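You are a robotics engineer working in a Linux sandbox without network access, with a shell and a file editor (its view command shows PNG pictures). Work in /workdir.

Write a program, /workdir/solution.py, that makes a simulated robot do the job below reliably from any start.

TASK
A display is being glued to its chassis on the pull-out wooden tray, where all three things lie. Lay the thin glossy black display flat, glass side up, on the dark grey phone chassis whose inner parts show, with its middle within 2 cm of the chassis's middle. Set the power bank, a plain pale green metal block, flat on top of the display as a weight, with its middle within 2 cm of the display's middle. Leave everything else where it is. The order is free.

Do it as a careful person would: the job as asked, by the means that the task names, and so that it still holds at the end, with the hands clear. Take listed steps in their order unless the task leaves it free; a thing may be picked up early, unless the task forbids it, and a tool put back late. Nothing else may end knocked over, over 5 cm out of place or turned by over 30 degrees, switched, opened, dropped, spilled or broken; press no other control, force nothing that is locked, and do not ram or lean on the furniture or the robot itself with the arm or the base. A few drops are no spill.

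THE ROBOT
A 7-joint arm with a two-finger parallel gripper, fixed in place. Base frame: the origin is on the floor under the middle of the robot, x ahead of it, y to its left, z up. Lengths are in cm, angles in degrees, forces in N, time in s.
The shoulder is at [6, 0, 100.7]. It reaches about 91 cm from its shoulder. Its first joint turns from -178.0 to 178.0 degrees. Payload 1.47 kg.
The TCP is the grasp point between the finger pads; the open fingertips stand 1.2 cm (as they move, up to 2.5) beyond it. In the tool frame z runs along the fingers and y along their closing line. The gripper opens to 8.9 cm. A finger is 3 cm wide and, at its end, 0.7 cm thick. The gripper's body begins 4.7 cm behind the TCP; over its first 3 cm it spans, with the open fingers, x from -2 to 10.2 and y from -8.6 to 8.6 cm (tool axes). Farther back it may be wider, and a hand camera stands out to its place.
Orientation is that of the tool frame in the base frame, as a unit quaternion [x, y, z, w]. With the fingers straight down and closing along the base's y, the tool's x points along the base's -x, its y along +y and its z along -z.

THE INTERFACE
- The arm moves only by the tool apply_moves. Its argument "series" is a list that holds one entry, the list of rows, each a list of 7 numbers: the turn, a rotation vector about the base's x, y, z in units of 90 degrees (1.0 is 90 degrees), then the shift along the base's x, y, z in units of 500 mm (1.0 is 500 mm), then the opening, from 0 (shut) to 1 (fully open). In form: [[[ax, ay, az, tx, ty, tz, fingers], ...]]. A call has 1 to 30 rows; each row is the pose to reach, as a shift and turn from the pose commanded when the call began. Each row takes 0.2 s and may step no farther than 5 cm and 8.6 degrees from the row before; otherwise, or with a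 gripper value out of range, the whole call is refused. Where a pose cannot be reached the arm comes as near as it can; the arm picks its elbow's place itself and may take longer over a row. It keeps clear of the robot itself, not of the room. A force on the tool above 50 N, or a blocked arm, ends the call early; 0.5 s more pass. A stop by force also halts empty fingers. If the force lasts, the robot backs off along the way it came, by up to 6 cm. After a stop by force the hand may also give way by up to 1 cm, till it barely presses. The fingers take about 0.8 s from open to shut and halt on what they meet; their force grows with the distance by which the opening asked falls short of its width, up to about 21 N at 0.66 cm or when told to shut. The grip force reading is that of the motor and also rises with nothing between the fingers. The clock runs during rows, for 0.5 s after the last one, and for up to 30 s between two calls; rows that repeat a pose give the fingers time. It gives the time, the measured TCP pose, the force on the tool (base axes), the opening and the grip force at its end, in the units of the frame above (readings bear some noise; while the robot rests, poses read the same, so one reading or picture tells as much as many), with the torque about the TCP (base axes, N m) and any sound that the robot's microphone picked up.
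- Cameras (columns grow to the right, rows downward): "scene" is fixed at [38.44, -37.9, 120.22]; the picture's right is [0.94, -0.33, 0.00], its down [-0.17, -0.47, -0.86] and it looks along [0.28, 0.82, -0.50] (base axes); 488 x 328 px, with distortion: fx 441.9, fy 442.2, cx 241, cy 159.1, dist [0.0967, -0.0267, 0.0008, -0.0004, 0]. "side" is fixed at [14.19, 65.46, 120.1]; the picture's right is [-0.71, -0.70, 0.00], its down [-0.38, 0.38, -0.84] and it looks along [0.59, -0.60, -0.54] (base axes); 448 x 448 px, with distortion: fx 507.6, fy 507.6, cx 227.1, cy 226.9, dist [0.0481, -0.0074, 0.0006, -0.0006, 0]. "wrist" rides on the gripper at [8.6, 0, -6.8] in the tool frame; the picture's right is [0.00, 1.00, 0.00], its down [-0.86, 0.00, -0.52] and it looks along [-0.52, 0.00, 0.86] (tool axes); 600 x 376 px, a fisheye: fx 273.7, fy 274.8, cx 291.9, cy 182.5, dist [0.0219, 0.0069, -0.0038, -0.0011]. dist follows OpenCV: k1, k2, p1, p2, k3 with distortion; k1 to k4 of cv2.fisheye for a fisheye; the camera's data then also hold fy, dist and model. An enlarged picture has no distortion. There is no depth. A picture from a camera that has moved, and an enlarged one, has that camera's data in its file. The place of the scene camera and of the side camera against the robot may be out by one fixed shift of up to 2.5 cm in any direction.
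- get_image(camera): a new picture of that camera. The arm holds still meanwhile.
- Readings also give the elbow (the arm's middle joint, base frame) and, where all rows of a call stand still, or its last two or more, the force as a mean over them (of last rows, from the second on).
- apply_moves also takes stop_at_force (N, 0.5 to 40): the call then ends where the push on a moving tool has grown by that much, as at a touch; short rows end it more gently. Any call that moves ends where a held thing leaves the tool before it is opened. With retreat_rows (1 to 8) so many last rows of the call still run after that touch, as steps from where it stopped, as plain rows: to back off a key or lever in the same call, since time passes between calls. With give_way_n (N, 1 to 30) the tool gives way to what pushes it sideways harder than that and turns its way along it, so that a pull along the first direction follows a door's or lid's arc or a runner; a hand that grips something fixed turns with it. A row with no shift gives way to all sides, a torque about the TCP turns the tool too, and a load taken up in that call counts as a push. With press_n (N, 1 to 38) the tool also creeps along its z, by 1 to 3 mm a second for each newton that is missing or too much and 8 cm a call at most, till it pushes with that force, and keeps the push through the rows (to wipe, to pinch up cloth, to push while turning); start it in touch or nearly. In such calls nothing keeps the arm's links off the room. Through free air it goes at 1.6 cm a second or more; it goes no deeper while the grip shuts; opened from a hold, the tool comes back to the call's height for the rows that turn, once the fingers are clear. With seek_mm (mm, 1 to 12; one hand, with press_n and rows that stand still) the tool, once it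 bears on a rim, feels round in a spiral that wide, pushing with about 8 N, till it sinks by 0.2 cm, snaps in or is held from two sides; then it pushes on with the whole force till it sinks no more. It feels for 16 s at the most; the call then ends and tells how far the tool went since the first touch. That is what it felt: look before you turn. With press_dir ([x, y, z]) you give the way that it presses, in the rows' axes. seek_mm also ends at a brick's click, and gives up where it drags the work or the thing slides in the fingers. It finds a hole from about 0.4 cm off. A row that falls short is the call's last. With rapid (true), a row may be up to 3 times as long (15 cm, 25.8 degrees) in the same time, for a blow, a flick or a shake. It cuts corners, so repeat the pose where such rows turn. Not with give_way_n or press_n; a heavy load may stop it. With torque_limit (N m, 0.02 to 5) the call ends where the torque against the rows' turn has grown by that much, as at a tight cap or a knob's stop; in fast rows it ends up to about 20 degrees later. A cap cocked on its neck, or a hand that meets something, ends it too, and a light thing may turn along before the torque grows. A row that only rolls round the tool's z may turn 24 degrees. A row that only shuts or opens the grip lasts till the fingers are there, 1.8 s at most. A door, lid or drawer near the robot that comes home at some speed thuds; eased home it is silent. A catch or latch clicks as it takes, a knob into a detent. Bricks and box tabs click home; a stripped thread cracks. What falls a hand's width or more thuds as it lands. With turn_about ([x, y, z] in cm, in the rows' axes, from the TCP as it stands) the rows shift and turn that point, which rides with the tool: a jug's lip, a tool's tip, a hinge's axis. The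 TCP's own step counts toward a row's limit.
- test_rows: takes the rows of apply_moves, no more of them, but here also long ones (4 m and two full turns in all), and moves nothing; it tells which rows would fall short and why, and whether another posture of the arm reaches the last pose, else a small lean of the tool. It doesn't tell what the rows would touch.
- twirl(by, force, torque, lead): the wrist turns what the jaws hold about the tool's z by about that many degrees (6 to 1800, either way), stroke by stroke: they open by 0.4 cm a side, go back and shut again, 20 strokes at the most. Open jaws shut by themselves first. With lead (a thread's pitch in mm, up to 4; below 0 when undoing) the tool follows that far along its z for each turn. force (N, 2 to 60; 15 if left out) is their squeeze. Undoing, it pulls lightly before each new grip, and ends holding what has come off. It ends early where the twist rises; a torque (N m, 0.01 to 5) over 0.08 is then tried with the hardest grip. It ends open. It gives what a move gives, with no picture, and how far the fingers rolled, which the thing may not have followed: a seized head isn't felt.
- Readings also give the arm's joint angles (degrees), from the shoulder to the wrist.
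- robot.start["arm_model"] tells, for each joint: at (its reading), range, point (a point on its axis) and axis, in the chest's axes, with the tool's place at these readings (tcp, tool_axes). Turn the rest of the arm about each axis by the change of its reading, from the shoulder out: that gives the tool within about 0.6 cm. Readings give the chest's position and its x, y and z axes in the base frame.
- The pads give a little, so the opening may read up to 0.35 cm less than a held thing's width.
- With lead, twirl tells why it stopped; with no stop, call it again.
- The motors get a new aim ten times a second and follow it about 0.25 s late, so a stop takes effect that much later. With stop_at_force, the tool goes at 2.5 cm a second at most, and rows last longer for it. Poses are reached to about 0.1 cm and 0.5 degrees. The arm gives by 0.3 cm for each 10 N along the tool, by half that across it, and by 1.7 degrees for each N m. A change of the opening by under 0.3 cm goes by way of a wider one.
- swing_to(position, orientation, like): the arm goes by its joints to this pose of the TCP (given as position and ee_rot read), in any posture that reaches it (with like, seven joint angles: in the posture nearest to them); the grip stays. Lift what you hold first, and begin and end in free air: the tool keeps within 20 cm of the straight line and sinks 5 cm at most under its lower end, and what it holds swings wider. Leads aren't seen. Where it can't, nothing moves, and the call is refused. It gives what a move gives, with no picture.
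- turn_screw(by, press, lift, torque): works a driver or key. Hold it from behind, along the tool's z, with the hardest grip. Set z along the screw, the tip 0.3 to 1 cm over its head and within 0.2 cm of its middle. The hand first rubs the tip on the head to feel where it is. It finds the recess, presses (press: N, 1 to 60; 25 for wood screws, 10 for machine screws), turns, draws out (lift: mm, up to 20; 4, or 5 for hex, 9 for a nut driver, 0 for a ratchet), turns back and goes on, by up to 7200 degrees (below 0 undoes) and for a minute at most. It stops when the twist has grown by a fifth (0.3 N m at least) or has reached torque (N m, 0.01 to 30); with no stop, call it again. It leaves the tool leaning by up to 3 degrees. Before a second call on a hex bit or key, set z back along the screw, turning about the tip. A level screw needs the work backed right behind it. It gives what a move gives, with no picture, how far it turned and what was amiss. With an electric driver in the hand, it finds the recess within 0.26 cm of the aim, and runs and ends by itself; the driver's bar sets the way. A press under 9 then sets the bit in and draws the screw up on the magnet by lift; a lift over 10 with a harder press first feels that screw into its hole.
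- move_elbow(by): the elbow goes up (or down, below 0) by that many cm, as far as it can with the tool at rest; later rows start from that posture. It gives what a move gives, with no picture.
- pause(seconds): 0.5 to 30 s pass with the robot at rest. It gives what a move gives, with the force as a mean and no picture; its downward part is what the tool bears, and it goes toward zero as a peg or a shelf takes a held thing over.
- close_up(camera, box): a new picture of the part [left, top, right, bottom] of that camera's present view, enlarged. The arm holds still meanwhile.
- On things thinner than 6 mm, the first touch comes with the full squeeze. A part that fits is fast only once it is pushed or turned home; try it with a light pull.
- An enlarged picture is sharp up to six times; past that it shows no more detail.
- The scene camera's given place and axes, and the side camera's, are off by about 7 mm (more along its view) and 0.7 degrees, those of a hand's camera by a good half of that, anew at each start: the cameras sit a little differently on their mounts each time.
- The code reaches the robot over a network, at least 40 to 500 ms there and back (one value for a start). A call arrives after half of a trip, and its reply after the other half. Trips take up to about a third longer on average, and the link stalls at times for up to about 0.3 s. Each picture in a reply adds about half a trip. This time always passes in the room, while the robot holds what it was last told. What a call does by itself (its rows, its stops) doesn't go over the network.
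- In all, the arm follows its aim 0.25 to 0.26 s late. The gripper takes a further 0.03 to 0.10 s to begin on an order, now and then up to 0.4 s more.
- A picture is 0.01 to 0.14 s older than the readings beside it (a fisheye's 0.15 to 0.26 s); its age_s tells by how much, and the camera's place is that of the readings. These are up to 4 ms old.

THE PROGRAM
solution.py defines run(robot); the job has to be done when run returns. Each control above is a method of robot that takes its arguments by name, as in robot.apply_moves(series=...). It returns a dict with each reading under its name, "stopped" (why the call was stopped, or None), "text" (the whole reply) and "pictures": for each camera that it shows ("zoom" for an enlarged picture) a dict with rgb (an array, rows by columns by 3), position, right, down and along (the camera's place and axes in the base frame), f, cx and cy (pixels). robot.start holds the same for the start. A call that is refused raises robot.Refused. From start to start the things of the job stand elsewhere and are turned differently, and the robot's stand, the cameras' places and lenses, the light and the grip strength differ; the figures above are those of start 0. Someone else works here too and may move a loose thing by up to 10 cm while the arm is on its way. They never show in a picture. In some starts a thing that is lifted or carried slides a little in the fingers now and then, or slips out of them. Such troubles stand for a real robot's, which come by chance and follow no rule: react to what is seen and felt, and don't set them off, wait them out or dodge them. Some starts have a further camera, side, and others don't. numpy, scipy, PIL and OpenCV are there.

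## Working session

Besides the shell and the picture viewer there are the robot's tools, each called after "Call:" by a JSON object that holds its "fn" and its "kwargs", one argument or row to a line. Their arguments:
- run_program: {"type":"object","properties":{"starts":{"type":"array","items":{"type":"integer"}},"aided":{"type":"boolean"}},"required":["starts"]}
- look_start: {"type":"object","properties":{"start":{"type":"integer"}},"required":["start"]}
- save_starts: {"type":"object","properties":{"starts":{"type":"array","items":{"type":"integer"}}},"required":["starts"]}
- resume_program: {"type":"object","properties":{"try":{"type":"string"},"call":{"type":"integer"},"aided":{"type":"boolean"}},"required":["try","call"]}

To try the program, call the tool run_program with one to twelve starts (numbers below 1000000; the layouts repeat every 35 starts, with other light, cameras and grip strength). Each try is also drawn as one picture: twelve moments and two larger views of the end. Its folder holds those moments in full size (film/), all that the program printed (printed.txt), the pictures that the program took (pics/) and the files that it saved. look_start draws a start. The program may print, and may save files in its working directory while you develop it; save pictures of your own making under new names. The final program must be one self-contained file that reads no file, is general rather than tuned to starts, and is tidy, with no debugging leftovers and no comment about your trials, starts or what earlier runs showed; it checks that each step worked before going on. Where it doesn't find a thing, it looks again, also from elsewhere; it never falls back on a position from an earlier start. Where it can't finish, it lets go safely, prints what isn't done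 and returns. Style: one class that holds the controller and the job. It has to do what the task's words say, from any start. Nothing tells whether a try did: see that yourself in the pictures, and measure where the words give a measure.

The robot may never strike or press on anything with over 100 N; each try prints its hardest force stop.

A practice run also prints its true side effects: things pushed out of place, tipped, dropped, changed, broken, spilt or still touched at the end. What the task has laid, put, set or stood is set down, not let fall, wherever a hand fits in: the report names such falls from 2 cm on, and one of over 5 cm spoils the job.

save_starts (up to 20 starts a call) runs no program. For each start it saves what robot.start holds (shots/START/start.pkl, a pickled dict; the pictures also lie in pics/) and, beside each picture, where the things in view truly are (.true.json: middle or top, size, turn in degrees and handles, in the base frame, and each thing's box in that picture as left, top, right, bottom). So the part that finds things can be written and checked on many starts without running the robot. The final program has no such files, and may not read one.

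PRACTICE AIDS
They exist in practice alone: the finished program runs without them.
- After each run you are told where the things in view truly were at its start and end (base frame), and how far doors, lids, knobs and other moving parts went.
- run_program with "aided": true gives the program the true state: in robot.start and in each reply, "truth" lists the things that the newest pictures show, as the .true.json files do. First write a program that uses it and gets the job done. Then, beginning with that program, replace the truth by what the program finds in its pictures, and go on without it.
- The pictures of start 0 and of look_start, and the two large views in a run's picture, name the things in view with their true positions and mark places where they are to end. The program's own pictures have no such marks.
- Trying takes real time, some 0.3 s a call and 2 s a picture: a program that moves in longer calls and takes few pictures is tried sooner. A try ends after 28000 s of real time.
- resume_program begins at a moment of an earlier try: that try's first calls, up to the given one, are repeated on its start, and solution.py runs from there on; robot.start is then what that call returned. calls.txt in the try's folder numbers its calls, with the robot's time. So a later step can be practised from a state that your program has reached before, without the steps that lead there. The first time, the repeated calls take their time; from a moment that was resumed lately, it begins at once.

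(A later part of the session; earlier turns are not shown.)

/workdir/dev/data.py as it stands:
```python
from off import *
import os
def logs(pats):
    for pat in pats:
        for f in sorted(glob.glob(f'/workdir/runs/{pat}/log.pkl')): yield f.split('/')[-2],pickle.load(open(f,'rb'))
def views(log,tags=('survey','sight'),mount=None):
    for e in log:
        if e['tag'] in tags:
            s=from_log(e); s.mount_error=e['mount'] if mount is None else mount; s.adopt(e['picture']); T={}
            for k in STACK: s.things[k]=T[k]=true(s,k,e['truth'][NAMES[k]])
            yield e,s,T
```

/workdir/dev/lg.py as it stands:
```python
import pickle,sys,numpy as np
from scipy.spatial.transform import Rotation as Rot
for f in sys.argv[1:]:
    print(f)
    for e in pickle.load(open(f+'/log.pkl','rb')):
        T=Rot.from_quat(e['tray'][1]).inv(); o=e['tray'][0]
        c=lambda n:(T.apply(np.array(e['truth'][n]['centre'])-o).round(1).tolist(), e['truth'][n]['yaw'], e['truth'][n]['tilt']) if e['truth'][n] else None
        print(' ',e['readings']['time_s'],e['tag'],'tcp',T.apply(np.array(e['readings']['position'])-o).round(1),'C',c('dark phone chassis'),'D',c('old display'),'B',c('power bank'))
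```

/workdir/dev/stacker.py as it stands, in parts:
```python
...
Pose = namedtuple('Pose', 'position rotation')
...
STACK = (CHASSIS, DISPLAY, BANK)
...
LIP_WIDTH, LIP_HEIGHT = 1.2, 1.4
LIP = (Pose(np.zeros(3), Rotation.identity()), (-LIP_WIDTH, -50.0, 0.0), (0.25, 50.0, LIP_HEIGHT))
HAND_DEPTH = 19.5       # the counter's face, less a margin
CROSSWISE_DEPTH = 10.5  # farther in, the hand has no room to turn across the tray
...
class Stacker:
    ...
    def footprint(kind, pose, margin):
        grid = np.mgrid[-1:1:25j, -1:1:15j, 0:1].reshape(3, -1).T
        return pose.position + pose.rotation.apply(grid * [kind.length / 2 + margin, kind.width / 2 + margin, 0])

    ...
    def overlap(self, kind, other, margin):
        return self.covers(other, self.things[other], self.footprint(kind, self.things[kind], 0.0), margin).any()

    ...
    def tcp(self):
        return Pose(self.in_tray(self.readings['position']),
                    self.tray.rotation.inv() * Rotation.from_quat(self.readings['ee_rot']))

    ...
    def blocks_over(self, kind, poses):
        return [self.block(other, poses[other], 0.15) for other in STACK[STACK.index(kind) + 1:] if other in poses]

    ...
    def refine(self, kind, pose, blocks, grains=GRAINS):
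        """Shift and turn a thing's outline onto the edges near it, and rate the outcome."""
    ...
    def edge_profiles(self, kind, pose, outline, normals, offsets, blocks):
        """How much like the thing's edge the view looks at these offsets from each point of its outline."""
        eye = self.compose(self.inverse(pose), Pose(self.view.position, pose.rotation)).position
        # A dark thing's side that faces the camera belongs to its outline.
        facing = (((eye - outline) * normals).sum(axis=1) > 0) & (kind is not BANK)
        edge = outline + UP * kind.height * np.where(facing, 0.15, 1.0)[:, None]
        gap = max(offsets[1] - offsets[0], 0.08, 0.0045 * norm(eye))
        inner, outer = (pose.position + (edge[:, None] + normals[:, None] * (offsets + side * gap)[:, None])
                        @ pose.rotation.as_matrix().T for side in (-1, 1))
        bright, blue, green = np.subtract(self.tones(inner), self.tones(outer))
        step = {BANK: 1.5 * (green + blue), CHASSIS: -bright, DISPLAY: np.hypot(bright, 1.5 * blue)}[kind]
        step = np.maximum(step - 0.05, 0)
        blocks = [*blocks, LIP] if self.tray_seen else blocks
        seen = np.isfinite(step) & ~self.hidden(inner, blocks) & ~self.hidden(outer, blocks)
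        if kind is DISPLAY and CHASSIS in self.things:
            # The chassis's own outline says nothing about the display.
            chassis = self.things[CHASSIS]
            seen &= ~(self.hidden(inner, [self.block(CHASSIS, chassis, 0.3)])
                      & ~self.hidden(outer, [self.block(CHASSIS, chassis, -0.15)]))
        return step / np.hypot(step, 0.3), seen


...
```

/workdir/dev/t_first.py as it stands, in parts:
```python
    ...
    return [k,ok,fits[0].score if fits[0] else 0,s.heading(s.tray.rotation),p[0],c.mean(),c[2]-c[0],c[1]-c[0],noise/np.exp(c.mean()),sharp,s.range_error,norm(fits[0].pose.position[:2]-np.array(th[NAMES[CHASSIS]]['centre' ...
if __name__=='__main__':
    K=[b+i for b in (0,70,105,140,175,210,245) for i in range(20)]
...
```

Call:
{"fn": "run_program", "kwargs": {
  "starts": [252,156,85,117,153,258],
  "aided": true
}}

```text
start 252: the program ran to its end; ended at 127 s after 50 calls; force stops 0; side effects: none; picture: runs/022_start252/film.png
truly, at the start (base frame, cm): old display middle [44.9, 44.6, 67.1], turned -45.0 degrees; dark phone chassis middle [50.6, 32.2, 67.3], turned -134.0 degrees; power bank middle [70.4, 17.0, 67.5], turned -45.0 degrees; rubber band middle [59.6, 35.4, 67.1]; metal bracket middle [63.1, 32.9, 67.1], turned -100.0 degrees; small parts bag middle [64.6, 37.7, 67.3]; new display middle [63.3, 44.1, 67.1], turned -52.0 degrees; stickered sliding door middle [75.6, 32.4, 88.0], slid to 0.0 (shut 27.0, open 0.0); pull-out tray middle [66.7, 39.4, 66.3], slid to 20.0 (shut 0.0, open 20.0); scrap antenna bezel middle [57.4, 61.3, 78.7], turned -162.0 degrees; yellow cleaning cloth middle [65.8, 46.1, 67.9]; display backing plate middle [70.1, 32.6, 67.0], turned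 -15.0 degrees; red opening pick middle [63.8, 57.3, 78.0], turned -8.0 degrees; speaker module middle [62.8, 61.5, 78.7], turned 2.0 degrees; phone case middle [60.3, 63.5, 78.2], turned -55.0 degrees; flip cover middle [54.7, 61.9, 67.6], turned -52.0 degrees
truly, at the end (base frame, cm): old display middle [51.6, 32.9, 67.8], turned 46.0 degrees; dark phone chassis middle [50.6, 32.2, 67.3], turned -134.0 degrees; power bank middle [52.1, 32.9, 68.5], turned 46.0 degrees; stickered sliding door middle [75.6, 32.4, 88.0], slid to 0.0 (shut 27.0, open 0.0); inner sliding door middle [76.4, 33.8, 88.0], slid to 0.0 (shut 36.0, open 0.0); rubber band middle [59.6, 35.4, 67.1]; metal bracket middle [63.1, 32.9, 67.1], turned -100.0 degrees; flex connector middle [62.2, 52.1, 78.1], turned 34.0 degrees; small parts bag middle [64.5, 37.7, 67.3]; display backing plate middle [70.1, 32.6, 67.0], turned -15.0 degrees; new display middle [63.3, 44.1, 67.1], turned -52.0 degrees; pull-out tray middle [66.7, 39.4, 66.3], slid to 20.0 (shut 0.0, open 20.0); yellow cleaning cloth middle [65.8, 46.1, 67.9]; red opening pick middle [63.8, 57.3, 78.0], turned -8.0 degrees; camera module middle [77.4, 29.8, 67.6], turned -45.0 degrees; clear box lid middle [80.1, 29.1, 70.6], turned -76.0 degrees
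truly, parts that move: stickered sliding door slides from 270 (shut) to 0 (open) mm: 0 at the start, 0 to 0 on the way, 0 at the end; pull-out tray slides from 0 (shut) to 200 (open) mm: 200 at the start, 200 to 200 on the way, 200 at the end; inner sliding door slides from 360 (shut) to 0 (open) mm: 0 at the start, 0 to 0 on the way, 0 at the end; switch board rocker turns from -9 (shut) to 9 (open) degrees: -9 at the start, -9 to -9 on the way, -9 at the end; grey wicket flap turns from 0 (shut) to 88 (open) degrees: 0 at the start, 0 to 0 on the way, 0 at the end
55s grasp disp [8.3, 16.3, 0.0] 0 [0.0, 0.0, 0.2, 0.0] lvl 0.06 op 6.2 F 19.6
101s grasp powe [8.8, -27.9, 0.0] -1 [0.0, 0.0, 0.3, 12.0] lvl 0.03 op 6.21 F 20.4
Done: the display lies on the chassis, with the power bank on top.
126s RESULT d-c [1.  0.7 0.5] b-d [0.5 0.  0.7] tilt [0, 0] level 66.98 range 1.9 cpu 22

start 156: the program ran to its end; ended at 113 s after 50 calls; force stops 0; side effects: none; picture: runs/022_start156/film.png
truly, at the start (base frame, cm): old display middle [49.8, 51.2, 67.1], turned -45.0 degrees; dark phone chassis middle [50.2, 34.7, 67.3], turned 45.0 degrees; power bank middle [66.2, 18.9, 67.5], turned -45.0 degrees; rubber band middle [56.1, 39.0, 67.1]; metal bracket middle [59.5, 36.5, 67.1], turned -100.0 degrees; flex connector middle [58.6, 55.6, 78.1], turned 35.0 degrees; small parts bag middle [61.0, 41.3, 67.3]; new display middle [59.8, 47.6, 67.1], turned -52.0 degrees
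truly, at the end (base frame, cm): old display middle [50.2, 34.6, 67.8], turned 45.0 degrees; dark phone chassis middle [50.2, 34.7, 67.3], turned 45.0 degrees; power bank middle [50.3, 34.7, 68.5], turned 45.0 degrees; stickered sliding door middle [72.1, 36.0, 88.0], slid to 0.0 (shut 27.0, open 0.0); inner sliding door middle [72.9, 37.4, 88.0], slid to 0.0 (shut 36.0, open 0.0); rubber band middle [56.1, 39.0, 67.1]; metal bracket middle [59.5, 36.5, 67.1], turned -100.0 degrees; small parts bag middle [60.9, 41.2, 67.3]; flex connector middle [58.6, 55.6, 78.1], turned 35.0 degrees; display backing plate middle [66.5, 36.2, 67.0], turned -15.0 degrees; new display middle [59.8, 47.6, 67.1], turned -52.0 degrees; pull-out tray middle [63.1, 43.0, 66.3], slid to 20.0 (shut 0.0, open 20.0); yellow cleaning cloth middle [62.3, 49.7, 67.9]; red opening pick middle [60.2, 60.9, 78.0], turned -8.0 degrees; clear box lid middle [76.6, 32.7, 70.6], turned -76.0 degrees; scrap antenna bezel middle [53.8, 64.9, 78.7], turned -162.0 degrees
truly, parts that move: stickered sliding door slides from 270 (shut) to 0 (open) mm: 0 at the start, 0 to 0 on the way, 0 at the end; pull-out tray slides from 0 (shut) to 200 (open) mm: 200 at the start, 200 to 200 on the way, 200 at the end; inner sliding door slides from 360 (shut) to 0 (open) mm: 0 at the start, 0 to 0 on the way, 0 at the end; switch board rocker turns from -9 (shut) to 9 (open) degrees: -9 at the start, -9 to -9 on the way, -9 at the end
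49s grasp disp [16.6, 12.8, 0.0] 0 [-3.1, 0.0, 0.2, 0.0] lvl 0.05 op 6.2 F 23.2
91s grasp powe [5.1, -21.7, 0.0] 0 [0.0, 0.0, 0.3, 0.0] lvl 0.04 op 6.2 F 23.9
Done: the display lies on the chassis, with the power bank on top.
113s RESULT d-c [ 0.  -0.1  0.5] b-d [0.1 0.1 0.7] tilt [0, 0] level 66.98 range 0.8 cpu 22

start 85: the program ran to its end; ended at 127 s after 55 calls; force stops 0; side effects: none; picture: runs/022_start85/film.png
truly, at the start (base frame, cm): old display middle [55.6, 50.7, 67.1], turned -45.0 degrees; dark phone chassis middle [57.3, 34.6, 67.3], turned 45.0 degrees; power bank middle [78.8, 19.5, 67.5], turned -45.0 degrees; rubber band middle [63.2, 38.9, 67.1]; metal bracket middle [66.6, 36.4, 67.1], turned -100.0 degrees; flex connector middle [65.7, 55.6, 78.1], turned 34.0 degrees; small parts bag middle [68.1, 41.2, 67.3]; new display middle [66.9, 47.6, 67.1], turned -52.0 degrees; pull-out tray middle [70.2, 42.9, 66.3], slid to 20.0 (shut 0.0, open 20.0); scrap antenna bezel middle [60.9, 64.8, 78.7], turned -162.0 degrees; yellow cleaning cloth middle [69.3, 49.6, 67.9]; display backing plate middle [73.6, 36.2, 67.0], turned -15.0 degrees; red opening pick middle [67.3, 60.8, 78.0], turned -8.0 degrees; stickered sliding door middle [79.2, 35.9, 88.0], slid to 0.0 (shut 27.0, open 0.0); inner sliding door middle [80.0, 37.4, 88.0], slid to 0.0 (shut 36.0, open 0.0); flip cover middle [58.3, 65.5, 67.6], turned -52.0 degrees
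truly, at the end (base frame, cm): old display middle [57.3, 34.7, 67.8], turned 46.0 degrees; dark phone chassis middle [57.3, 34.6, 67.3], turned 45.0 degrees; power bank middle [57.3, 34.8, 68.5], turned 46.0 degrees; stickered sliding door middle [79.2, 35.9, 88.0], slid to 0.0 (shut 27.0, open 0.0); inner sliding door middle [80.0, 37.4, 88.0], slid to 0.0 (shut 36.0, open 0.0); rubber band middle [63.2, 38.9, 67.1]; metal bracket middle [66.6, 36.4, 67.1], turned -100.0 degrees; small parts bag middle [68.0, 41.1, 67.3]; flex connector middle [65.7, 55.6, 78.1], turned 34.0 degrees; display backing plate middle [73.6, 36.2, 67.0], turned -15.0 degrees; pull-out tray middle [70.2, 42.9, 66.3], slid to 20.0 (shut 0.0, open 20.0); new display middle [66.9, 47.6, 67.1], turned -52.0 degrees; yellow cleaning cloth middle [69.3, 49.6, 67.9]; red opening pick middle [67.3, 60.8, 78.0], turned -8.0 degrees; clear box lid middle [83.7, 32.6, 70.6], turned -76.0 degrees; scrap antenna bezel middle [60.9, 64.8, 78.7], turned -162.0 degrees
truly, parts that move: pull-out tray slides from 0 (shut) to 200 (open) mm: 200 at the start, 200 to 200 on the way, 200 at the end; stickered sliding door slides from 270 (shut) to 0 (open) mm: 0 at the start, 0 to 0 on the way, 0 at the end; inner sliding door slides from 360 (shut) to 0 (open) mm: 0 at the start, 0 to 0 on the way, 0 at the end; switch board rocker turns from -9 (shut) to 9 (open) degrees: -9 at the start, -9 to -9 on the way, -9 at the end
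52s grasp disp [15.4, 13.7, 0.0] 0 [-1.6, 0.0, 0.2, 0.0] lvl 0.07 op 6.22 F 22.0
Trouble: the display slipped out of the fingers.
66s    op 5.27 z 3.2 stopped in row 5: the held thing left the tool; th
104s grasp powe [6.4, -18.8, 0.0] 0 [-0.5, 0.0, 0.3, 0.0] lvl 0.03 op 6.17 F 23.8
123s    set power bank 0.42
Done: the display lies on the chassis, with the power bank on top.
126s RESULT d-c [0.  0.1 0.5] b-d [0.  0.1 0.7] tilt [0, 0] level 66.97 range 0.5 cpu 23

start 117: the program ran to its end; ended at 117 s after 50 calls; force stops 0; side effects: none; picture: runs/022_start117/film.png
truly, at the start (base frame, cm): old display middle [54.1, 48.4, 67.1], turned -45.0 degrees; dark phone chassis middle [60.8, 31.1, 67.3], turned 45.0 degrees; power bank middle [80.9, 16.0, 67.5], turned -45.0 degrees
truly, at the end (base frame, cm): old display middle [60.8, 31.1, 67.8], turned 45.0 degrees; dark phone chassis middle [60.8, 31.1, 67.3], turned 45.0 degrees; power bank middle [60.9, 31.3, 68.5], turned 45.0 degrees; stickered sliding door middle [82.7, 32.4, 88.0], slid to 0.0 (shut 27.0, open 0.0); inner sliding door middle [83.5, 33.9, 88.0], slid to 0.0 (shut 36.0, open 0.0); rubber band middle [66.7, 35.4, 67.1]; metal bracket middle [70.1, 32.9, 67.1], turned -100.0 degrees; small parts bag middle [71.6, 37.7, 67.3]; flex connector middle [69.2, 52.1, 78.1], turned 35.0 degrees; display backing plate middle [77.2, 32.6, 67.0], turned -15.0 degrees; new display middle [70.4, 44.1, 67.1], turned -52.0 degrees; pull-out tray middle [73.7, 39.4, 66.3], slid to 20.0 (shut 0.0, open 20.0); yellow cleaning cloth middle [72.9, 46.1, 67.9]; red opening pick middle [70.8, 57.3, 78.0], turned -8.0 degrees; camera module middle [84.4, 29.9, 67.6], turned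 -45.0 degrees; clear box lid middle [87.2, 29.1, 70.6], turned -76.0 degrees
truly, parts that move: stickered sliding door slides from 270 (shut) to 0 (open) mm: 0 at the start, 0 to 0 on the way, 0 at the end; inner sliding door slides from 360 (shut) to 0 (open) mm: 0 at the start, 0 to 0 on the way, 0 at the end; pull-out tray slides from 0 (shut) to 200 (open) mm: 200 at the start, 200 to 200 on the way, 200 at the end
48s grasp disp [12.7, 17.9, 0.0] 0 [0.0, 0.0, 0.2, 0.0] lvl 0.04 op 6.19 F 23.3
93s grasp powe [8.7, -23.9, 0.0] 0 [-1.9, 0.0, 0.3, 20.0] lvl 0.05 op 6.21 F 23.8
Done: the display lies on the chassis, with the power bank on top.
116s RESULT d-c [0.  0.  0.5] b-d [0.1 0.2 0.7] tilt [0, 0] level 66.97 range -0.5 cpu 21

start 153: the program ran to its end; ended at 111 s after 50 calls; force stops 0; side effects: none; picture: runs/022_start153/film.png
truly, at the start (base frame, cm): old display middle [45.6, 44.6, 67.1], turned -45.0 degrees; dark phone chassis middle [50.2, 27.6, 67.3], turned 45.0 degrees; power bank middle [70.1, 12.1, 67.5], turned -45.0 degrees; scrap antenna bezel middle [53.8, 57.8, 78.7], turned -162.0 degrees; flex connector middle [58.6, 48.6, 78.1], turned 35.0 degrees; switch board rocker middle [36.0, 68.4, 71.5], turned to -9.0 degrees (shut -9.0, open 9.0); silver phone chassis middle [45.5, 70.1, 80.2], turned -44.0 degrees; cracked phone middle [45.6, 69.8, 78.7], turned -45.0 degrees; teal phone chassis middle [46.3, 70.0, 79.5], turned -47.0 degrees; phone case middle [56.7, 60.0, 78.2], turned -55.0 degrees; loose display middle [48.0, 68.6, 78.1], turned -44.0 degrees; keypad phone middle [38.0, 73.4, 78.7], turned -41.0 degrees; red opening pick middle [60.2, 53.8, 78.0], turned -8.0 degrees; flip cover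 middle [51.2, 58.4, 67.6], turned -52.0 degrees; purple charger middle [36.6, 67.7, 66.5], turned 111.0 degrees; speaker module middle [59.3, 58.0, 78.7], turned 2.0 degrees
truly, at the end (base frame, cm): old display middle [49.9, 27.6, 67.8], turned 45.0 degrees; dark phone chassis middle [50.2, 27.6, 67.3], turned 45.0 degrees; power bank middle [49.8, 27.7, 68.5], turned 45.0 degrees; stickered sliding door middle [72.1, 28.9, 88.0], slid to 0.0 (shut 27.0, open 0.0); inner sliding door middle [72.9, 30.3, 88.0], slid to 0.0 (shut 36.0, open 0.0); rubber band middle [56.1, 31.9, 67.1]; metal bracket middle [59.5, 29.4, 67.1], turned -100.0 degrees; flex connector middle [58.6, 48.6, 78.1], turned 35.0 degrees; small parts bag middle [60.9, 34.1, 67.3]; display backing plate middle [66.6, 29.1, 67.0], turned -15.0 degrees; new display middle [59.8, 40.6, 67.1], turned -52.0 degrees; pull-out tray middle [63.1, 35.9, 66.3], slid to 20.0 (shut 0.0, open 20.0); yellow cleaning cloth middle [62.3, 42.6, 67.9]; red opening pick middle [60.2, 53.8, 78.0], turned -8.0 degrees; camera module middle [73.8, 26.3, 67.6], turned -45.0 degrees; clear box lid middle [76.6, 25.6, 70.6], turned -76.0 degrees
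truly, parts that move: switch board rocker turns from -9 (shut) to 9 (open) degrees: -9 at the start, -9 to -9 on the way, -9 at the end; stickered sliding door slides from 270 (shut) to 0 (open) mm: 0 at the start, 0 to 0 on the way, 0 at the end; inner sliding door slides from 360 (shut) to 0 (open) mm: 0 at the start, 0 to 0 on the way, 0 at the end; pull-out tray slides from 0 (shut) to 200 (open) mm: 200 at the start, 200 to 200 on the way, 200 at the end
47s grasp disp [14.1, 16.1, 0.0] 0 [-0.8, 0.0, 0.2, 0.0] lvl 0.05 op 6.21 F 19.2
88s grasp powe [8.3, -24.2, 0.0] 0 [0.0, 0.0, 0.3, 0.0] lvl 0.05 op 6.21 F 19.5
Done: the display lies on the chassis, with the power bank on top.
110s RESULT d-c [-0.3  0.   0.5] b-d [-0.1  0.1  0.7] tilt [0, 0] level 66.97 range 0.1 cpu 22

start 258: the program ran to its end; ended at 126 s after 55 calls; force stops 0; side effects: none; picture: runs/022_start258/film.png
truly, at the start (base frame, cm): old display middle [45.6, 44.6, 67.1], turned -45.0 degrees; dark phone chassis middle [50.2, 27.6, 67.3], turned 45.0 degrees; power bank middle [70.1, 12.1, 67.5], turned -45.0 degrees; flex connector middle [58.6, 48.6, 78.1], turned 35.0 degrees; scrap antenna bezel middle [53.8, 57.8, 78.7], turned -162.0 degrees; rubber band middle [56.1, 31.9, 67.1]; red opening pick middle [60.2, 53.8, 78.0], turned -8.0 degrees; metal bracket middle [59.5, 29.4, 67.1], turned -100.0 degrees; phone case middle [56.7, 60.0, 78.2], turned -55.0 degrees; new display middle [59.8, 40.6, 67.1], turned -52.0 degrees; small parts bag middle [61.0, 34.2, 67.3]; speaker module middle [59.3, 58.0, 78.7], turned 2.0 degrees; switch board rocker middle [36.0, 68.4, 71.5], turned to -9.0 degrees (shut -9.0, open 9.0); silver phone chassis middle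 [45.5, 70.1, 80.2], turned -44.0 degrees; flip cover middle [51.2, 58.4, 67.6], turned -52.0 degrees; cracked phone middle [45.6, 69.8, 78.7], turned -45.0 degrees
truly, at the end (base frame, cm): old display middle [50.1, 27.4, 67.8], turned 45.0 degrees; dark phone chassis middle [50.2, 27.6, 67.3], turned 45.0 degrees; power bank middle [50.2, 27.4, 68.5], turned 46.0 degrees; stickered sliding door middle [72.1, 28.9, 88.0], slid to 0.0 (shut 27.0, open 0.0); inner sliding door middle [72.9, 30.3, 88.0], slid to 0.0 (shut 36.0, open 0.0); rubber band middle [56.1, 31.9, 67.1]; metal bracket middle [59.5, 29.4, 67.1], turned -100.0 degrees; small parts bag middle [60.8, 34.0, 67.3]; flex connector middle [58.6, 48.6, 78.1], turned 35.0 degrees; display backing plate middle [66.6, 29.1, 67.0], turned -15.0 degrees; new display middle [59.8, 40.6, 67.1], turned -52.0 degrees; pull-out tray middle [63.1, 35.9, 66.3], slid to 20.0 (shut 0.0, open 20.0); yellow cleaning cloth middle [62.3, 42.6, 67.9]; red opening pick middle [60.2, 53.8, 78.0], turned -8.0 degrees; camera module middle [73.8, 26.3, 67.6], turned -45.0 degrees; clear box lid middle [76.6, 25.6, 70.6], turned -76.0 degrees
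truly, parts that move: switch board rocker turns from -9 (shut) to 9 (open) degrees: -9 at the start, -9 to -9 on the way, -9 at the end; stickered sliding door slides from 270 (shut) to 0 (open) mm: 0 at the start, 0 to 0 on the way, 0 at the end; inner sliding door slides from 360 (shut) to 0 (open) mm: 0 at the start, 0 to 0 on the way, 0 at the end; pull-out tray slides from 0 (shut) to 200 (open) mm: 200 at the start, 200 to 200 on the way, 200 at the end
60s grasp disp [9.9, 23.0, 0.0] -8 [0.0, 0.0, 0.2, 0.0] lvl 0.05 op 6.2 F 22.6
103s grasp powe [8.3, -24.4, 0.0] 0 [0.0, 0.0, 0.3, 0.0] lvl 0.06 op 6.18 F 23.8
Done: the display lies on the chassis, with the power bank on top.
125s RESULT d-c [-0.1 -0.2  0.5] b-d [0.1 0.  0.7] tilt [0, 0] level 66.98 range -0.3 cpu 25
```

```bash
cd /workdir/dev; python lg.py ../runs/022_start252 | tail -9; cat > t_lip.py <<'E'
from data import *
import stacker
from multiprocessing import Pool
LIP0=stacker.LIP
def one(a):
    name,log=a; out=[]
    for e,s,T in views(log):
        for k in STACK:
            if s.footprint(k,T[k],0)[:,0].min()>1.3: continue
            if e['tag']=='sight' and norm((s.tcp.position-T[k].position)[:2])>7: continue
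            r=[]
            for lip in (0,1):
                stacker.LIP=LIP0 if lip else (LIP0[0],(0,0,500),(1,1,501))
                f=s.refine(k,T[k],s.blocks_over(k,T)); r+=[f.score,(f.pose.position-T[k].position)[0]]
            out.append(((e['tag'],k.name,T[k].position[2]>0.1,any(s.overlap(k,o,-0.5) for o in STACK[STACK.index(k)+1:])),name,r))
    return out
if __name__=='__main__':
    L=[l for l in logs(sys.argv[1].split(',')) if l[0]!='021_start252']
    R=sum(Pool().map(one,L),[])
    for key in sorted({r[0] for r in R}):
        A=np.array([r[2] for r in R if r[0]==key]); print(key,len(A),'min',A.min(0).round(2),'mean',A.mean(0).round(2),'max',A.max(0).round(2))
E
python t_lip.py '01[2-9]_*,02*'
```

```text
  32.0 survey tcp [ 2.6  0.1 25. ] C ([3.4, 3.5, 0.3], -134.0, 0) D ([8.2, 16.3, 0.1], -45.0, 0) B ([8.6, -27.8, 0.5], -45.0, 0)
  38.9 sight tcp [ 8.6 16.2 10.7] C ([3.4, 3.5, 0.3], -134.0, 0) D ([8.2, 16.3, 0.1], -45.0, 0) B ([8.6, -27.8, 0.5], -45.0, 0)
  45.2 sight tcp [ 8.3 16.1  4.7] C ([3.4, 3.5, 0.3], -134.0, 0) D ([8.2, 16.3, 0.1], -45.0, 0) B ([8.6, -27.8, 0.5], -45.0, 0)
  65.0 chassis_stays tcp [4.5 3.3 4.3] C ([3.4, 3.5, 0.3], -134.0, 0) D ([4.5, 3.1, 2.3], 47.0, 0) B ([8.6, -27.8, 0.5], -45.0, 0)
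  78.1 survey tcp [ 2.7 -0.1 24.9] C ([3.4, 3.5, 0.3], -134.0, 0) D ([4.6, 3.3, 0.8], 46.0, 0) B ([8.6, -27.8, 0.5], -45.0, 0)
  85.9 sight tcp [  8.  -27.6  11.3] C ([3.4, 3.5, 0.3], -134.0, 0) D ([4.6, 3.3, 0.8], 46.0, 0) B ([8.6, -27.8, 0.5], -45.0, 0)
  91.5 sight tcp [  9.4 -27.7   4.9] C ([3.4, 3.5, 0.3], -134.0, 0) D ([4.6, 3.3, 0.8], 46.0, 0) B ([8.6, -27.8, 0.5], -45.0, 0)
  113.2 chassis_stays tcp [4.9 4.3 4.8] C ([3.4, 3.5, 0.3], -134.0, 0) D ([4.6, 3.3, 0.8], 46.0, 0) B ([5.0, 3.1, 3.0], 46.0, 0)
  126.1 survey tcp [ 2.4 -0.2 25. ] C ([3.4, 3.5, 0.3], -134.0, 0) D ([4.6, 3.3, 0.8], 46.0, 0) B ([5.0, 2.9, 1.5], 46.0, 0)
('sight', 'display', np.False_, False) 10 min [ 0.82 -0.03  0.8  -0.03] mean [0.88 0.05 0.87 0.06] max [0.93 0.2  0.92 0.2 ]
('sight', 'display', np.True_, False) 6 min [ 0.85 -0.07  0.85 -0.07] mean [ 0.88 -0.05  0.88 -0.05] max [ 0.93 -0.04  0.93 -0.04]
('sight', 'power bank', np.False_, False) 19 min [ 0.87 -0.17  0.79 -0.07] mean [ 0.93 -0.07  0.89  0.01] max [0.95 0.07 0.94 0.17]
('survey', 'chassis', np.False_, False) 3 min [ 0.78 -0.1   0.68 -0.1 ] mean [0.83 0.01 0.75 0.04] max [0.89 0.14 0.81 0.17]
('survey', 'chassis', np.False_, True) 8 min [ 0.75 -0.2   0.65 -0.1 ] mean [ 0.81 -0.02  0.74 -0.01] max [0.88 0.14 0.88 0.1 ]
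('survey', 'display', np.False_, False) 3 min [0.96 0.06 0.94 0.1 ] mean [0.96 0.07 0.95 0.14] max [0.97 0.09 0.96 0.16]
('survey', 'display', np.True_, False) 5 min [ 0.81 -0.03  0.81 -0.03] mean [0.9  0.08 0.9  0.08] max [0.93 0.2  0.93 0.2 ]
('survey', 'display', np.True_, True) 2 min [ 0.6  -1.    0.54 -0.86] mean [ 0.64 -0.62  0.57 -0.55] max [ 0.68 -0.23  0.6  -0.23]
('survey', 'power bank', np.False_, False) 13 min [ 0.93 -0.34  0.8  -0.11] mean [ 0.95 -0.18  0.87  0.03] max [0.96 0.1  0.94 0.29]
```

```bash
cd /workdir/dev; python - <<'E'
s=open('stacker.py').read()
def rep(a,b,n=1):
    global s
    assert s.count(a)==n,(a,s.count(a)); s=s.replace(a,b)
rep("""        blocks = [*blocks, LIP] if self.tray_seen else blocks
""","")
rep("""LIP = (Pose(np.zeros(3), Rotation.identity()), (-LIP_WIDTH, -50.0, 0.0), (0.25, 50.0, LIP_HEIGHT))
""","")
open('stacker.py','w').write(s)
E
cat stacker.py wrap_truth.py > ../solution.py
```

```text
(no output)
```

Call:
{"fn": "run_program", "kwargs": {
  "starts": [252,112,220,193,249,227,212,221],
  "aided": true
}}

```text
start 252: the program ran to its end; ended at 126 s after 50 calls; force stops 0; side effects: none; picture: runs/023_start252/film.png
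truly, at the start (base frame, cm): old display middle [44.9, 44.6, 67.1], turned -45.0 degrees; dark phone chassis middle [50.6, 32.2, 67.3], turned -134.0 degrees; power bank middle [70.4, 17.0, 67.5], turned -45.0 degrees; rubber band middle [59.6, 35.4, 67.1]; metal bracket middle [63.1, 32.9, 67.1], turned -100.0 degrees; small parts bag middle [64.6, 37.7, 67.3]; new display middle [63.3, 44.1, 67.1], turned -52.0 degrees; stickered sliding door middle [75.6, 32.4, 88.0], slid to 0.0 (shut 27.0, open 0.0); pull-out tray middle [66.7, 39.4, 66.3], slid to 20.0 (shut 0.0, open 20.0); scrap antenna bezel middle [57.4, 61.3, 78.7], turned -162.0 degrees; yellow cleaning cloth middle [65.8, 46.1, 67.9]; display backing plate middle [70.1, 32.6, 67.0], turned -15.0 degrees; red opening pick middle [63.8, 57.3, 78.0], turned -8.0 degrees; speaker module middle [62.8, 61.5, 78.7], turned 2.0 degrees; phone case middle [60.3, 63.5, 78.2], turned -55.0 degrees; flip cover middle [54.7, 61.9, 67.6], turned -52.0 degrees
truly, at the end (base frame, cm): old display middle [51.3, 32.8, 67.8], turned 45.0 degrees; dark phone chassis middle [50.6, 32.2, 67.3], turned -134.0 degrees; power bank middle [51.5, 32.8, 68.5], turned 45.0 degrees; stickered sliding door middle [75.6, 32.4, 88.0], slid to 0.0 (shut 27.0, open 0.0); inner sliding door middle [76.4, 33.8, 88.0], slid to 0.0 (shut 36.0, open 0.0); rubber band middle [59.7, 35.4, 67.1]; metal bracket middle [63.1, 32.9, 67.1], turned -100.0 degrees; flex connector middle [62.2, 52.1, 78.1], turned 34.0 degrees; small parts bag middle [64.5, 37.7, 67.3]; display backing plate middle [70.1, 32.6, 67.0], turned -15.0 degrees; new display middle [63.3, 44.1, 67.1], turned -52.0 degrees; pull-out tray middle [66.7, 39.4, 66.3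], slid to 20.0 (shut 0.0, open 20.0); yellow cleaning cloth middle [65.8, 46.1, 67.9]; red opening pick middle [63.8, 57.3, 78.0], turned -8.0 degrees; camera module middle [77.4, 29.9, 67.6], turned -45.0 degrees; clear box lid middle [80.1, 29.1, 70.6], turned -76.0 degrees
truly, parts that move: stickered sliding door slides from 270 (shut) to 0 (open) mm: 0 at the start, 0 to 0 on the way, 0 at the end; pull-out tray slides from 0 (shut) to 200 (open) mm: 200 at the start, 200 to 200 on the way, 200 at the end; inner sliding door slides from 360 (shut) to 0 (open) mm: 0 at the start, 0 to 0 on the way, 0 at the end; switch board rocker turns from -9 (shut) to 9 (open) degrees: -9 at the start, -9 to -9 on the way, -9 at the end
56s grasp disp [8.5, 16.3, 0.0] 0 [0.0, 0.0, 0.2, 0.0] lvl 0.04 op 6.2 F 19.7
101s grasp powe [11.9, -24.9, 0.0] -2 [0.0, 0.0, 0.3, 12.0] lvl 0.06 op 6.2 F 20.1
Done: the display lies on the chassis, with the power bank on top.
125s RESULT d-c [0.7 0.6 0.5] b-d [0.2 0.  0.7] tilt [0, 0] level 66.98 range 1.5 cpu 23

start 112: the program ran to its end; ended at 133 s after 64 calls; force stops 0; side effects: none; picture: runs/023_start112/film.png
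truly, at the start (base frame, cm): old display middle [44.9, 44.6, 67.1], turned -45.0 degrees; dark phone chassis middle [50.6, 32.2, 67.3], turned -134.0 degrees; power bank middle [70.4, 17.0, 67.5], turned -45.0 degrees; rubber band middle [59.6, 35.4, 67.1]; metal bracket middle [63.1, 32.9, 67.1], turned -100.0 degrees; stickered sliding door middle [75.6, 32.4, 88.0], slid to 0.0 (shut 27.0, open 0.0); inner sliding door middle [76.4, 33.9, 88.0], slid to 0.0 (shut 36.0, open 0.0)
truly, at the end (base frame, cm): old display middle [51.3, 32.9, 67.8], turned 46.0 degrees; dark phone chassis middle [50.6, 32.2, 67.3], turned -134.0 degrees; power bank middle [51.8, 33.0, 68.5], turned 45.0 degrees; stickered sliding door middle [75.6, 32.4, 88.0], slid to 0.0 (shut 27.0, open 0.0); inner sliding door middle [76.4, 33.9, 88.0], slid to 0.0 (shut 36.0, open 0.0); rubber band middle [59.6, 35.4, 67.1]; metal bracket middle [63.1, 32.9, 67.1], turned -100.0 degrees; small parts bag middle [64.5, 37.7, 67.3]; flex connector middle [62.2, 52.1, 78.1], turned 35.0 degrees; display backing plate middle [70.1, 32.6, 67.0], turned -15.0 degrees; pull-out tray middle [66.6, 39.4, 66.3], slid to 20.0 (shut 0.0, open 20.0); new display middle [63.3, 44.1, 67.1], turned -52.0 degrees; yellow cleaning cloth middle [65.8, 46.1, 67.9]; red opening pick middle [63.7, 57.3, 78.0], turned -8.0 degrees; camera module middle [77.4, 29.9, 67.6], turned -45.0 degrees; clear box lid middle [80.1, 29.1, 70.6], turned -76.0 degrees
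truly, parts that move: stickered sliding door slides from 270 (shut) to 0 (open) mm: 0 at the start, 0 to 0 on the way, 0 at the end; inner sliding door slides from 360 (shut) to 0 (open) mm: 0 at the start, 0 to 0 on the way, 0 at the end; pull-out tray slides from 0 (shut) to 200 (open) mm: 200 at the start, 200 to 200 on the way, 200 at the end; switch board rocker turns from -9 (shut) to 9 (open) degrees: -9 at the start, -9 to -9 on the way, -9 at the end
46s grasp disp [8.3, 17.2, 0.0] 0 [0.0, 0.0, 0.2, 0.0] lvl 0.03 op 6.2 F 17.7
85s grasp powe [7.0, -20.4, 0.0] 0 [0.0, 0.0, 0.3, 0.0] lvl 0.03 op 6.21 F 18.2
Trouble: the power bank slipped out of the fingers.
89s    op 5.29 z 4.1 stopped in row 10: the held thing left the tool; t
113s grasp powe [6.7, -16.6, 0.0] 0 [0.0, 0.0, 0.3, 0.0] lvl 0.05 op 6.24 F 17.7
Done: the display lies on the chassis, with the power bank on top.
133s RESULT d-c [0.7 0.7 0.5] b-d [0.5 0.1 0.7] tilt [0, 0] level 66.98 range -0.8 cpu 28

start 220: the program ran to its end; ended at 101 s after 48 calls; force stops 0; side effects: none; picture: runs/023_start220/film.png
truly, at the start (base frame, cm): old display middle [47.5, 42.4, 67.1], turned -45.0 degrees; dark phone chassis middle [50.2, 27.6, 67.3], turned 45.0 degrees; power bank middle [66.4, 14.4, 67.5], turned -45.0 degrees
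truly, at the end (base frame, cm): old display middle [50.1, 27.8, 67.8], turned 45.0 degrees; dark phone chassis middle [50.2, 27.6, 67.3], turned 45.0 degrees; power bank middle [50.1, 27.8, 68.5], turned 45.0 degrees; stickered sliding door middle [72.1, 28.9, 88.0], slid to 0.0 (shut 27.0, open 0.0); inner sliding door middle [72.9, 30.3, 88.0], slid to 0.0 (shut 36.0, open 0.0); rubber band middle [56.1, 31.9, 67.1]; metal bracket middle [59.5, 29.4, 67.1], turned -100.0 degrees; flex connector middle [58.6, 48.6, 78.1], turned 35.0 degrees; small parts bag middle [60.9, 34.1, 67.3]; display backing plate middle [66.6, 29.1, 67.0], turned -15.0 degrees; new display middle [59.8, 40.6, 67.1], turned -52.0 degrees; pull-out tray middle [63.1, 35.9, 66.3], slid to 20.0 (shut 0.0, open 20.0); yellow cleaning cloth middle [62.3, 42.6, 67.9]; red opening pick middle [60.2, 53.8, 78.0], turned -8.0 degrees; camera module middle [73.8, 26.3, 67.6], turned -45.0 degrees; clear box lid middle [76.6, 25.6, 70.6], turned -76.0 degrees
truly, parts that move: stickered sliding door slides from 270 (shut) to 0 (open) mm: 0 at the start, 0 to 0 on the way, 0 at the end; inner sliding door slides from 360 (shut) to 0 (open) mm: 0 at the start, 0 to 0 on the way, 0 at the end; pull-out tray slides from 0 (shut) to 200 (open) mm: 200 at the start, 200 to 200 on the way, 200 at the end; switch board rocker turns from -9 (shut) to 9 (open) degrees: -9 at the start, -9 to -9 on the way, -9 at the end
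40s grasp disp [13.7, 13.0, 0.0] 0 [0.0, 0.0, 0.2, 0.0] lvl 0.05 op 6.19 F 18.6
80s grasp powe [7.1, -20.2, 0.0] 0 [0.0, 0.0, 0.3, 0.0] lvl 0.04 op 6.19 F 18.5
Done: the display lies on the chassis, with the power bank on top.
100s RESULT d-c [-0.1  0.2  0.5] b-d [0.  0.  0.7] tilt [0, 0] level 66.97 range 0.0 cpu 21

start 193: the program ran to its end; ended at 108 s after 50 calls; force stops 0; side effects: none; picture: runs/023_start193/film.png
truly, at the start (base frame, cm): old display middle [49.9, 46.7, 67.1], turned -45.0 degrees; dark phone chassis middle [53.7, 31.1, 67.3], turned 45.0 degrees; power bank middle [73.0, 18.1, 67.5], turned -45.0 degrees; rubber band middle [59.6, 35.4, 67.1]; metal bracket middle [63.1, 32.9, 67.1], turned -100.0 degrees
truly, at the end (base frame, cm): old display middle [53.7, 30.9, 67.8], turned 45.0 degrees; dark phone chassis middle [53.7, 31.1, 67.3], turned 45.0 degrees; power bank middle [53.6, 30.8, 68.5], turned 45.0 degrees; stickered sliding door middle [75.6, 32.4, 88.0], slid to 0.0 (shut 27.0, open 0.0); inner sliding door middle [76.4, 33.8, 88.0], slid to 0.0 (shut 36.0, open 0.0); rubber band middle [59.6, 35.4, 67.1]; metal bracket middle [63.1, 32.9, 67.1], turned -100.0 degrees; small parts bag middle [64.5, 37.7, 67.3]; flex connector middle [62.2, 52.1, 78.1], turned 34.0 degrees; display backing plate middle [70.1, 32.6, 67.0], turned -15.0 degrees; pull-out tray middle [66.7, 39.4, 66.3], slid to 20.0 (shut 0.0, open 20.0); new display middle [63.3, 44.1, 67.1], turned -52.0 degrees; yellow cleaning cloth middle [65.8, 46.1, 67.9]; red opening pick middle [63.8, 57.3, 78.0], turned -8.0 degrees; camera module middle [77.4, 29.8, 67.6], turned -45.0 degrees; clear box lid middle [80.1, 29.1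, 70.6], turned -76.0 degrees
truly, parts that move: stickered sliding door slides from 270 (shut) to 0 (open) mm: 0 at the start, 0 to 0 on the way, 0 at the end; inner sliding door slides from 360 (shut) to 0 (open) mm: 0 at the start, 0 to 0 on the way, 0 at the end; pull-out tray slides from 0 (shut) to 200 (open) mm: 200 at the start, 200 to 200 on the way, 200 at the end; switch board rocker turns from -9 (shut) to 9 (open) degrees: -9 at the start, -9 to -9 on the way, -9 at the end
47s grasp disp [13.6, 15.1, 0.0] 0 [0.0, 0.0, 0.2, 0.0] lvl 0.01 op 6.2 F 23.3
87s grasp powe [9.5, -21.4, 0.0] 0 [0.0, 0.0, 0.3, 0.0] lvl 0.03 op 6.2 F 23.9
Done: the display lies on the chassis, with the power bank on top.
108s RESULT d-c [ 0.  -0.2  0.5] b-d [-0.1 -0.1  0.7] tilt [0, 0] level 67.0 range -0.2 cpu 21

start 249: the program ran to its end; ended at 126 s after 55 calls; force stops 0; side effects: none; picture: runs/023_start249/film.png
truly, at the start (base frame, cm): old display middle [51.5, 52.8, 67.1], turned -45.0 degrees; dark phone chassis middle [60.8, 31.1, 67.3], turned 45.0 degrees; power bank middle [82.0, 14.2, 67.5], turned -45.0 degrees; rubber band middle [66.7, 35.4, 67.1]
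truly, at the end (base frame, cm): old display middle [61.1, 30.9, 67.8], turned 45.0 degrees; dark phone chassis middle [60.8, 31.1, 67.3], turned 45.0 degrees; power bank middle [61.4, 30.6, 68.5], turned 45.0 degrees; stickered sliding door middle [82.7, 32.4, 88.0], slid to 0.0 (shut 27.0, open 0.0); inner sliding door middle [83.5, 33.9, 88.0], slid to 0.0 (shut 36.0, open 0.0); rubber band middle [66.7, 35.4, 67.1]; metal bracket middle [70.1, 32.9, 67.1], turned -100.0 degrees; small parts bag middle [71.6, 37.7, 67.3]; flex connector middle [69.2, 52.1, 78.1], turned 35.0 degrees; display backing plate middle [77.2, 32.6, 67.0], turned -15.0 degrees; pull-out tray middle [73.7, 39.4, 66.3], slid to 20.0 (shut 0.0, open 20.0); new display middle [70.4, 44.1, 67.1], turned -52.0 degrees; yellow cleaning cloth middle [72.9, 46.1, 67.9]; red opening pick middle [70.8, 57.3, 78.0], turned -8.0 degrees; clear box lid middle [87.2, 29.1, 70.6], turned -76.0 degrees; camera module middle [85.6, 27.1, 67.6], turned -15.0 degrees
truly, parts that move: stickered sliding door slides from 270 (shut) to 0 (open) mm: 0 at the start, 0 to 0 on the way, 0 at the end; inner sliding door slides from 360 (shut) to 0 (open) mm: 0 at the start, 0 to 0 on the way, 0 at the end; pull-out tray slides from 0 (shut) to 200 (open) mm: 200 at the start, 200 to 200 on the way, 200 at the end; switch board rocker turns from -9 (shut) to 9 (open) degrees: -9 at the start, -9 to -9 on the way, -9 at the end
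30s survey 1 chas(-0.3,0.1,-0) disp(0.1,-0.6,-1) powe(-0.2,-0.5,-0)
51s grasp disp [14.0, 23.3, 0.0] 0 [-0.8, 0.0, 0.2, 0.0] lvl 0.03 op 6.26 F 23.2
104s grasp powe [7.4, -19.5, 0.0] -1 [0.0, 0.0, 0.3, 16.0] lvl 0.01 op 6.25 F 24.4
Done: the display lies on the chassis, with the power bank on top.
126s RESULT d-c [ 0.3 -0.2  0.5] b-d [ 0.3 -0.3  0.7] tilt [0, 0] level 66.99 range 0.3 cpu 23

start 227: the program ran to its end; ended at 141 s after 64 calls; force stops 0; side effects: none; picture: runs/023_start227/film.png
truly, at the start (base frame, cm): old display middle [41.7, 41.4, 67.1], turned -45.0 degrees; dark phone chassis middle [50.2, 27.6, 67.3], turned 45.0 degrees; power bank middle [67.6, 12.7, 67.5], turned -45.0 degrees; stickered sliding door middle [72.1, 28.9, 88.0], slid to 0.0 (shut 27.0, open 0.0); inner sliding door middle [72.9, 30.3, 88.0], slid to 0.0 (shut 36.0, open 0.0); metal bracket middle [59.5, 29.4, 67.1], turned -100.0 degrees; camera module middle [75.0, 23.5, 67.6], turned -15.0 degrees; display backing plate middle [66.6, 29.1, 67.0], turned -15.0 degrees; clear box lid middle [76.6, 25.5, 70.6], turned -76.0 degrees; rubber band middle [56.1, 31.9, 67.1]; camera module middle [73.8, 26.3, 67.6], turned -45.0 degrees; packing tape roll middle [83.2, 18.9, 69.2], turned -55.0 degrees; clear parts box middle [76.6, 25.5, 68.7], turned -76.0 degrees; small parts bag middle [61.0, 34.2, 67.3]
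truly, at the end (base frame, cm): old display middle [50.5, 27.9, 67.8], turned 43.0 degrees; dark phone chassis middle [50.2, 27.6, 67.3], turned 45.0 degrees; power bank middle [50.5, 28.3, 68.5], turned 43.0 degrees; stickered sliding door middle [72.1, 28.9, 88.0], slid to 0.0 (shut 27.0, open 0.0); inner sliding door middle [72.9, 30.3, 88.0], slid to 0.0 (shut 36.0, open 0.0); rubber band middle [56.1, 31.9, 67.1]; metal bracket middle [59.5, 29.4, 67.1], turned -100.0 degrees; flex connector middle [58.6, 48.6, 78.1], turned 34.0 degrees; small parts bag middle [61.0, 34.1, 67.3]; display backing plate middle [66.6, 29.1, 67.0], turned -15.0 degrees; new display middle [59.8, 40.5, 67.1], turned -52.0 degrees; pull-out tray middle [63.1, 35.9, 66.3], slid to 20.0 (shut 0.0, open 20.0); yellow cleaning cloth middle [62.3, 42.6, 67.9]; red opening pick middle [60.2, 53.8, 78.0], turned -8.0 degrees; camera module middle [73.8, 26.3, 67.6], turned -45.0 degrees; clear box lid middle [76.6, 25.5, 70.6], turned -76.0 degrees
truly, parts that move: stickered sliding door slides from 270 (shut) to 0 (open) mm: 0 at the start, 0 to 0 on the way, 0 at the end; inner sliding door slides from 360 (shut) to 0 (open) mm: 0 at the start, 0 to 0 on the way, 0 at the end; pull-out tray slides from 0 (shut) to 200 (open) mm: 200 at the start, 200 to 200 on the way, 200 at the end
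Trouble: it found no way there; nothing moved.
4s    op 8.88 z 21.6 None
53s grasp disp [9.0, 16.6, 0.0] 0 [0.0, 0.0, 0.2, 0.0] lvl 0.04 op 6.17 F 23.3
Trouble: the display slipped out of the fingers.
61s    op 5.27 z 4.3 stopped in row 30: the held thing left the tool; t
90s grasp disp [5.2, 3.9, 0.7] 91 [0.0, 0.0, 0.2, 0.0] lvl -0.21 op 6.23 F 23.0
Trouble: the display slipped out of the fingers.
93s    op 5.28 z 4.3 stopped in row 6: the held thing left the tool; th
120s grasp powe [6.9, -22.0, 0.0] 0 [0.0, 0.0, 0.3, 0.0] lvl 0.04 op 6.2 F 24.3
137s    set power bank 0.6
Done: the display lies on the chassis, with the power bank on top.
141s RESULT d-c [0.3 0.3 0.5] b-d [0.  0.4 0.7] tilt [0, 0] level 66.99 range 0.0 cpu 31

start 212: the program ran to its end; ended at 107 s after 49 calls; force stops 0; side effects: none; picture: runs/023_start212/film.png
truly, at the start (base frame, cm): old display middle [49.1, 48.9, 67.1], turned -45.0 degrees; dark phone chassis middle [53.7, 31.1, 67.3], turned 45.0 degrees; power bank middle [71.5, 18.3, 67.5], turned -45.0 degrees; rubber band middle [59.6, 35.4, 67.1]; metal bracket middle [63.1, 32.9, 67.1], turned -100.0 degrees; flex connector middle [62.2, 52.1, 78.1], turned 35.0 degrees; small parts bag middle [64.5, 37.7, 67.3]; new display middle [63.3, 44.1, 67.1], turned -52.0 degrees
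truly, at the end (base frame, cm): old display middle [54.0, 31.5, 67.8], turned 47.0 degrees; dark phone chassis middle [53.7, 31.1, 67.3], turned 45.0 degrees; power bank middle [54.2, 32.0, 68.5], turned 47.0 degrees; stickered sliding door middle [75.6, 32.4, 88.0], slid to 0.0 (shut 27.0, open 0.0); inner sliding door middle [76.4, 33.9, 88.0], slid to 0.0 (shut 36.0, open 0.0); rubber band middle [59.6, 35.4, 67.1]; metal bracket middle [63.1, 32.9, 67.1], turned -100.0 degrees; flex connector middle [62.2, 52.1, 78.1], turned 35.0 degrees; small parts bag middle [64.5, 37.7, 67.3]; display backing plate middle [70.1, 32.6, 67.0], turned -15.0 degrees; new display middle [63.3, 44.1, 67.1], turned -52.0 degrees; pull-out tray middle [66.6, 39.4, 66.3], slid to 20.0 (shut 0.0, open 20.0); yellow cleaning cloth middle [65.8, 46.1, 67.9]; red opening pick middle [63.7, 57.3, 78.0], turned -8.0 degrees; camera module middle [77.3, 29.9, 67.6], turned -45.0 degrees; clear box lid middle [80.1, 29.1, 70.6], turned -76.0 degrees
truly, parts that move: stickered sliding door slides from 270 (shut) to 0 (open) mm: 0 at the start, 0 to 0 on the way, 0 at the end; pull-out tray slides from 0 (shut) to 200 (open) mm: 200 at the start, 200 to 200 on the way, 200 at the end; inner sliding door slides from 360 (shut) to 0 (open) mm: 0 at the start, 0 to 0 on the way, 0 at the end; switch board rocker turns from -9 (shut) to 9 (open) degrees: -9 at the start, -9 to -9 on the way, -9 at the end
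46s grasp disp [14.3, 16.4, 0.0] 0 [-0.8, 0.0, 0.2, 0.0] lvl 0.03 op 6.2 F 22.5
Trouble: the display slipped out of the fingers.
59s    op 5.31 z 3.5 stopped in row 4: the held thing left the tool; th
85s grasp powe [8.4, -21.0, 0.0] 0 [0.0, 0.0, 0.3, 0.0] lvl 0.08 op 6.2 F 23.9
103s    set power bank 0.21
Done: the display lies on the chassis, with the power bank on top.
106s RESULT d-c [0.3 0.4 0.5] b-d [0.2 0.5 0.7] tilt [0, 0] level 66.98 range -0.2 cpu 22

start 221: the program ran to its end; ended at 99 s after 49 calls; force stops 0; side effects: none; picture: runs/023_start221/film.png
truly, at the start (base frame, cm): old display middle [46.1, 33.4, 67.1], turned -45.0 degrees; dark phone chassis middle [53.7, 24.1, 67.3], turned 45.0 degrees; power bank middle [76.4, 5.3, 67.5], turned -45.0 degrees
truly, at the end (base frame, cm): old display middle [53.8, 23.8, 67.8], turned 45.0 degrees; dark phone chassis middle [53.7, 24.1, 67.3], turned 45.0 degrees; power bank middle [54.1, 23.8, 68.5], turned 45.0 degrees; stickered sliding door middle [75.6, 25.4, 88.0], slid to 0.0 (shut 27.0, open 0.0); inner sliding door middle [76.4, 26.8, 88.0], slid to 0.0 (shut 36.0, open 0.0); rubber band middle [59.6, 28.4, 67.1]; metal bracket middle [63.1, 25.9, 67.1], turned -100.0 degrees; flex connector middle [62.2, 45.0, 78.1], turned 35.0 degrees; small parts bag middle [64.5, 30.6, 67.3]; display backing plate middle [70.1, 25.6, 67.0], turned -15.0 degrees; new display middle [63.3, 37.0, 67.1], turned -52.0 degrees; pull-out tray middle [66.6, 32.4, 66.3], slid to 20.0 (shut 0.0, open 20.0); yellow cleaning cloth middle [65.8, 39.1, 67.9]; red opening pick middle [63.7, 50.3, 78.0], turned -8.0 degrees; scrap antenna bezel middle [57.3, 54.3, 78.7], turned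 -162.0 degrees; camera module middle [77.4, 22.8, 67.6], turned -45.0 degrees
truly, parts that move: stickered sliding door slides from 270 (shut) to 0 (open) mm: 0 at the start, 0 to 0 on the way, 0 at the end; inner sliding door slides from 360 (shut) to 0 (open) mm: 0 at the start, 0 to 0 on the way, 0 at the end; pull-out tray slides from 0 (shut) to 200 (open) mm: 200 at the start, 200 to 200 on the way, 200 at the end
41s grasp disp [6.4, 12.1, 0.0] 0 [0.0, 0.0, 0.2, 0.0] lvl 0.04 op 6.22 F 23.7
78s grasp powe [8.1, -29.2, 0.0] 0 [0.0, 0.0, 0.3, 8.0] lvl 0.16 op 6.2 F 23.9
Done: the display lies on the chassis, with the power bank on top.
99s RESULT d-c [ 0.1 -0.3  0.5] b-d [0.3 0.  0.7] tilt [0, 0] level 66.98 range 0.5 cpu 21
```

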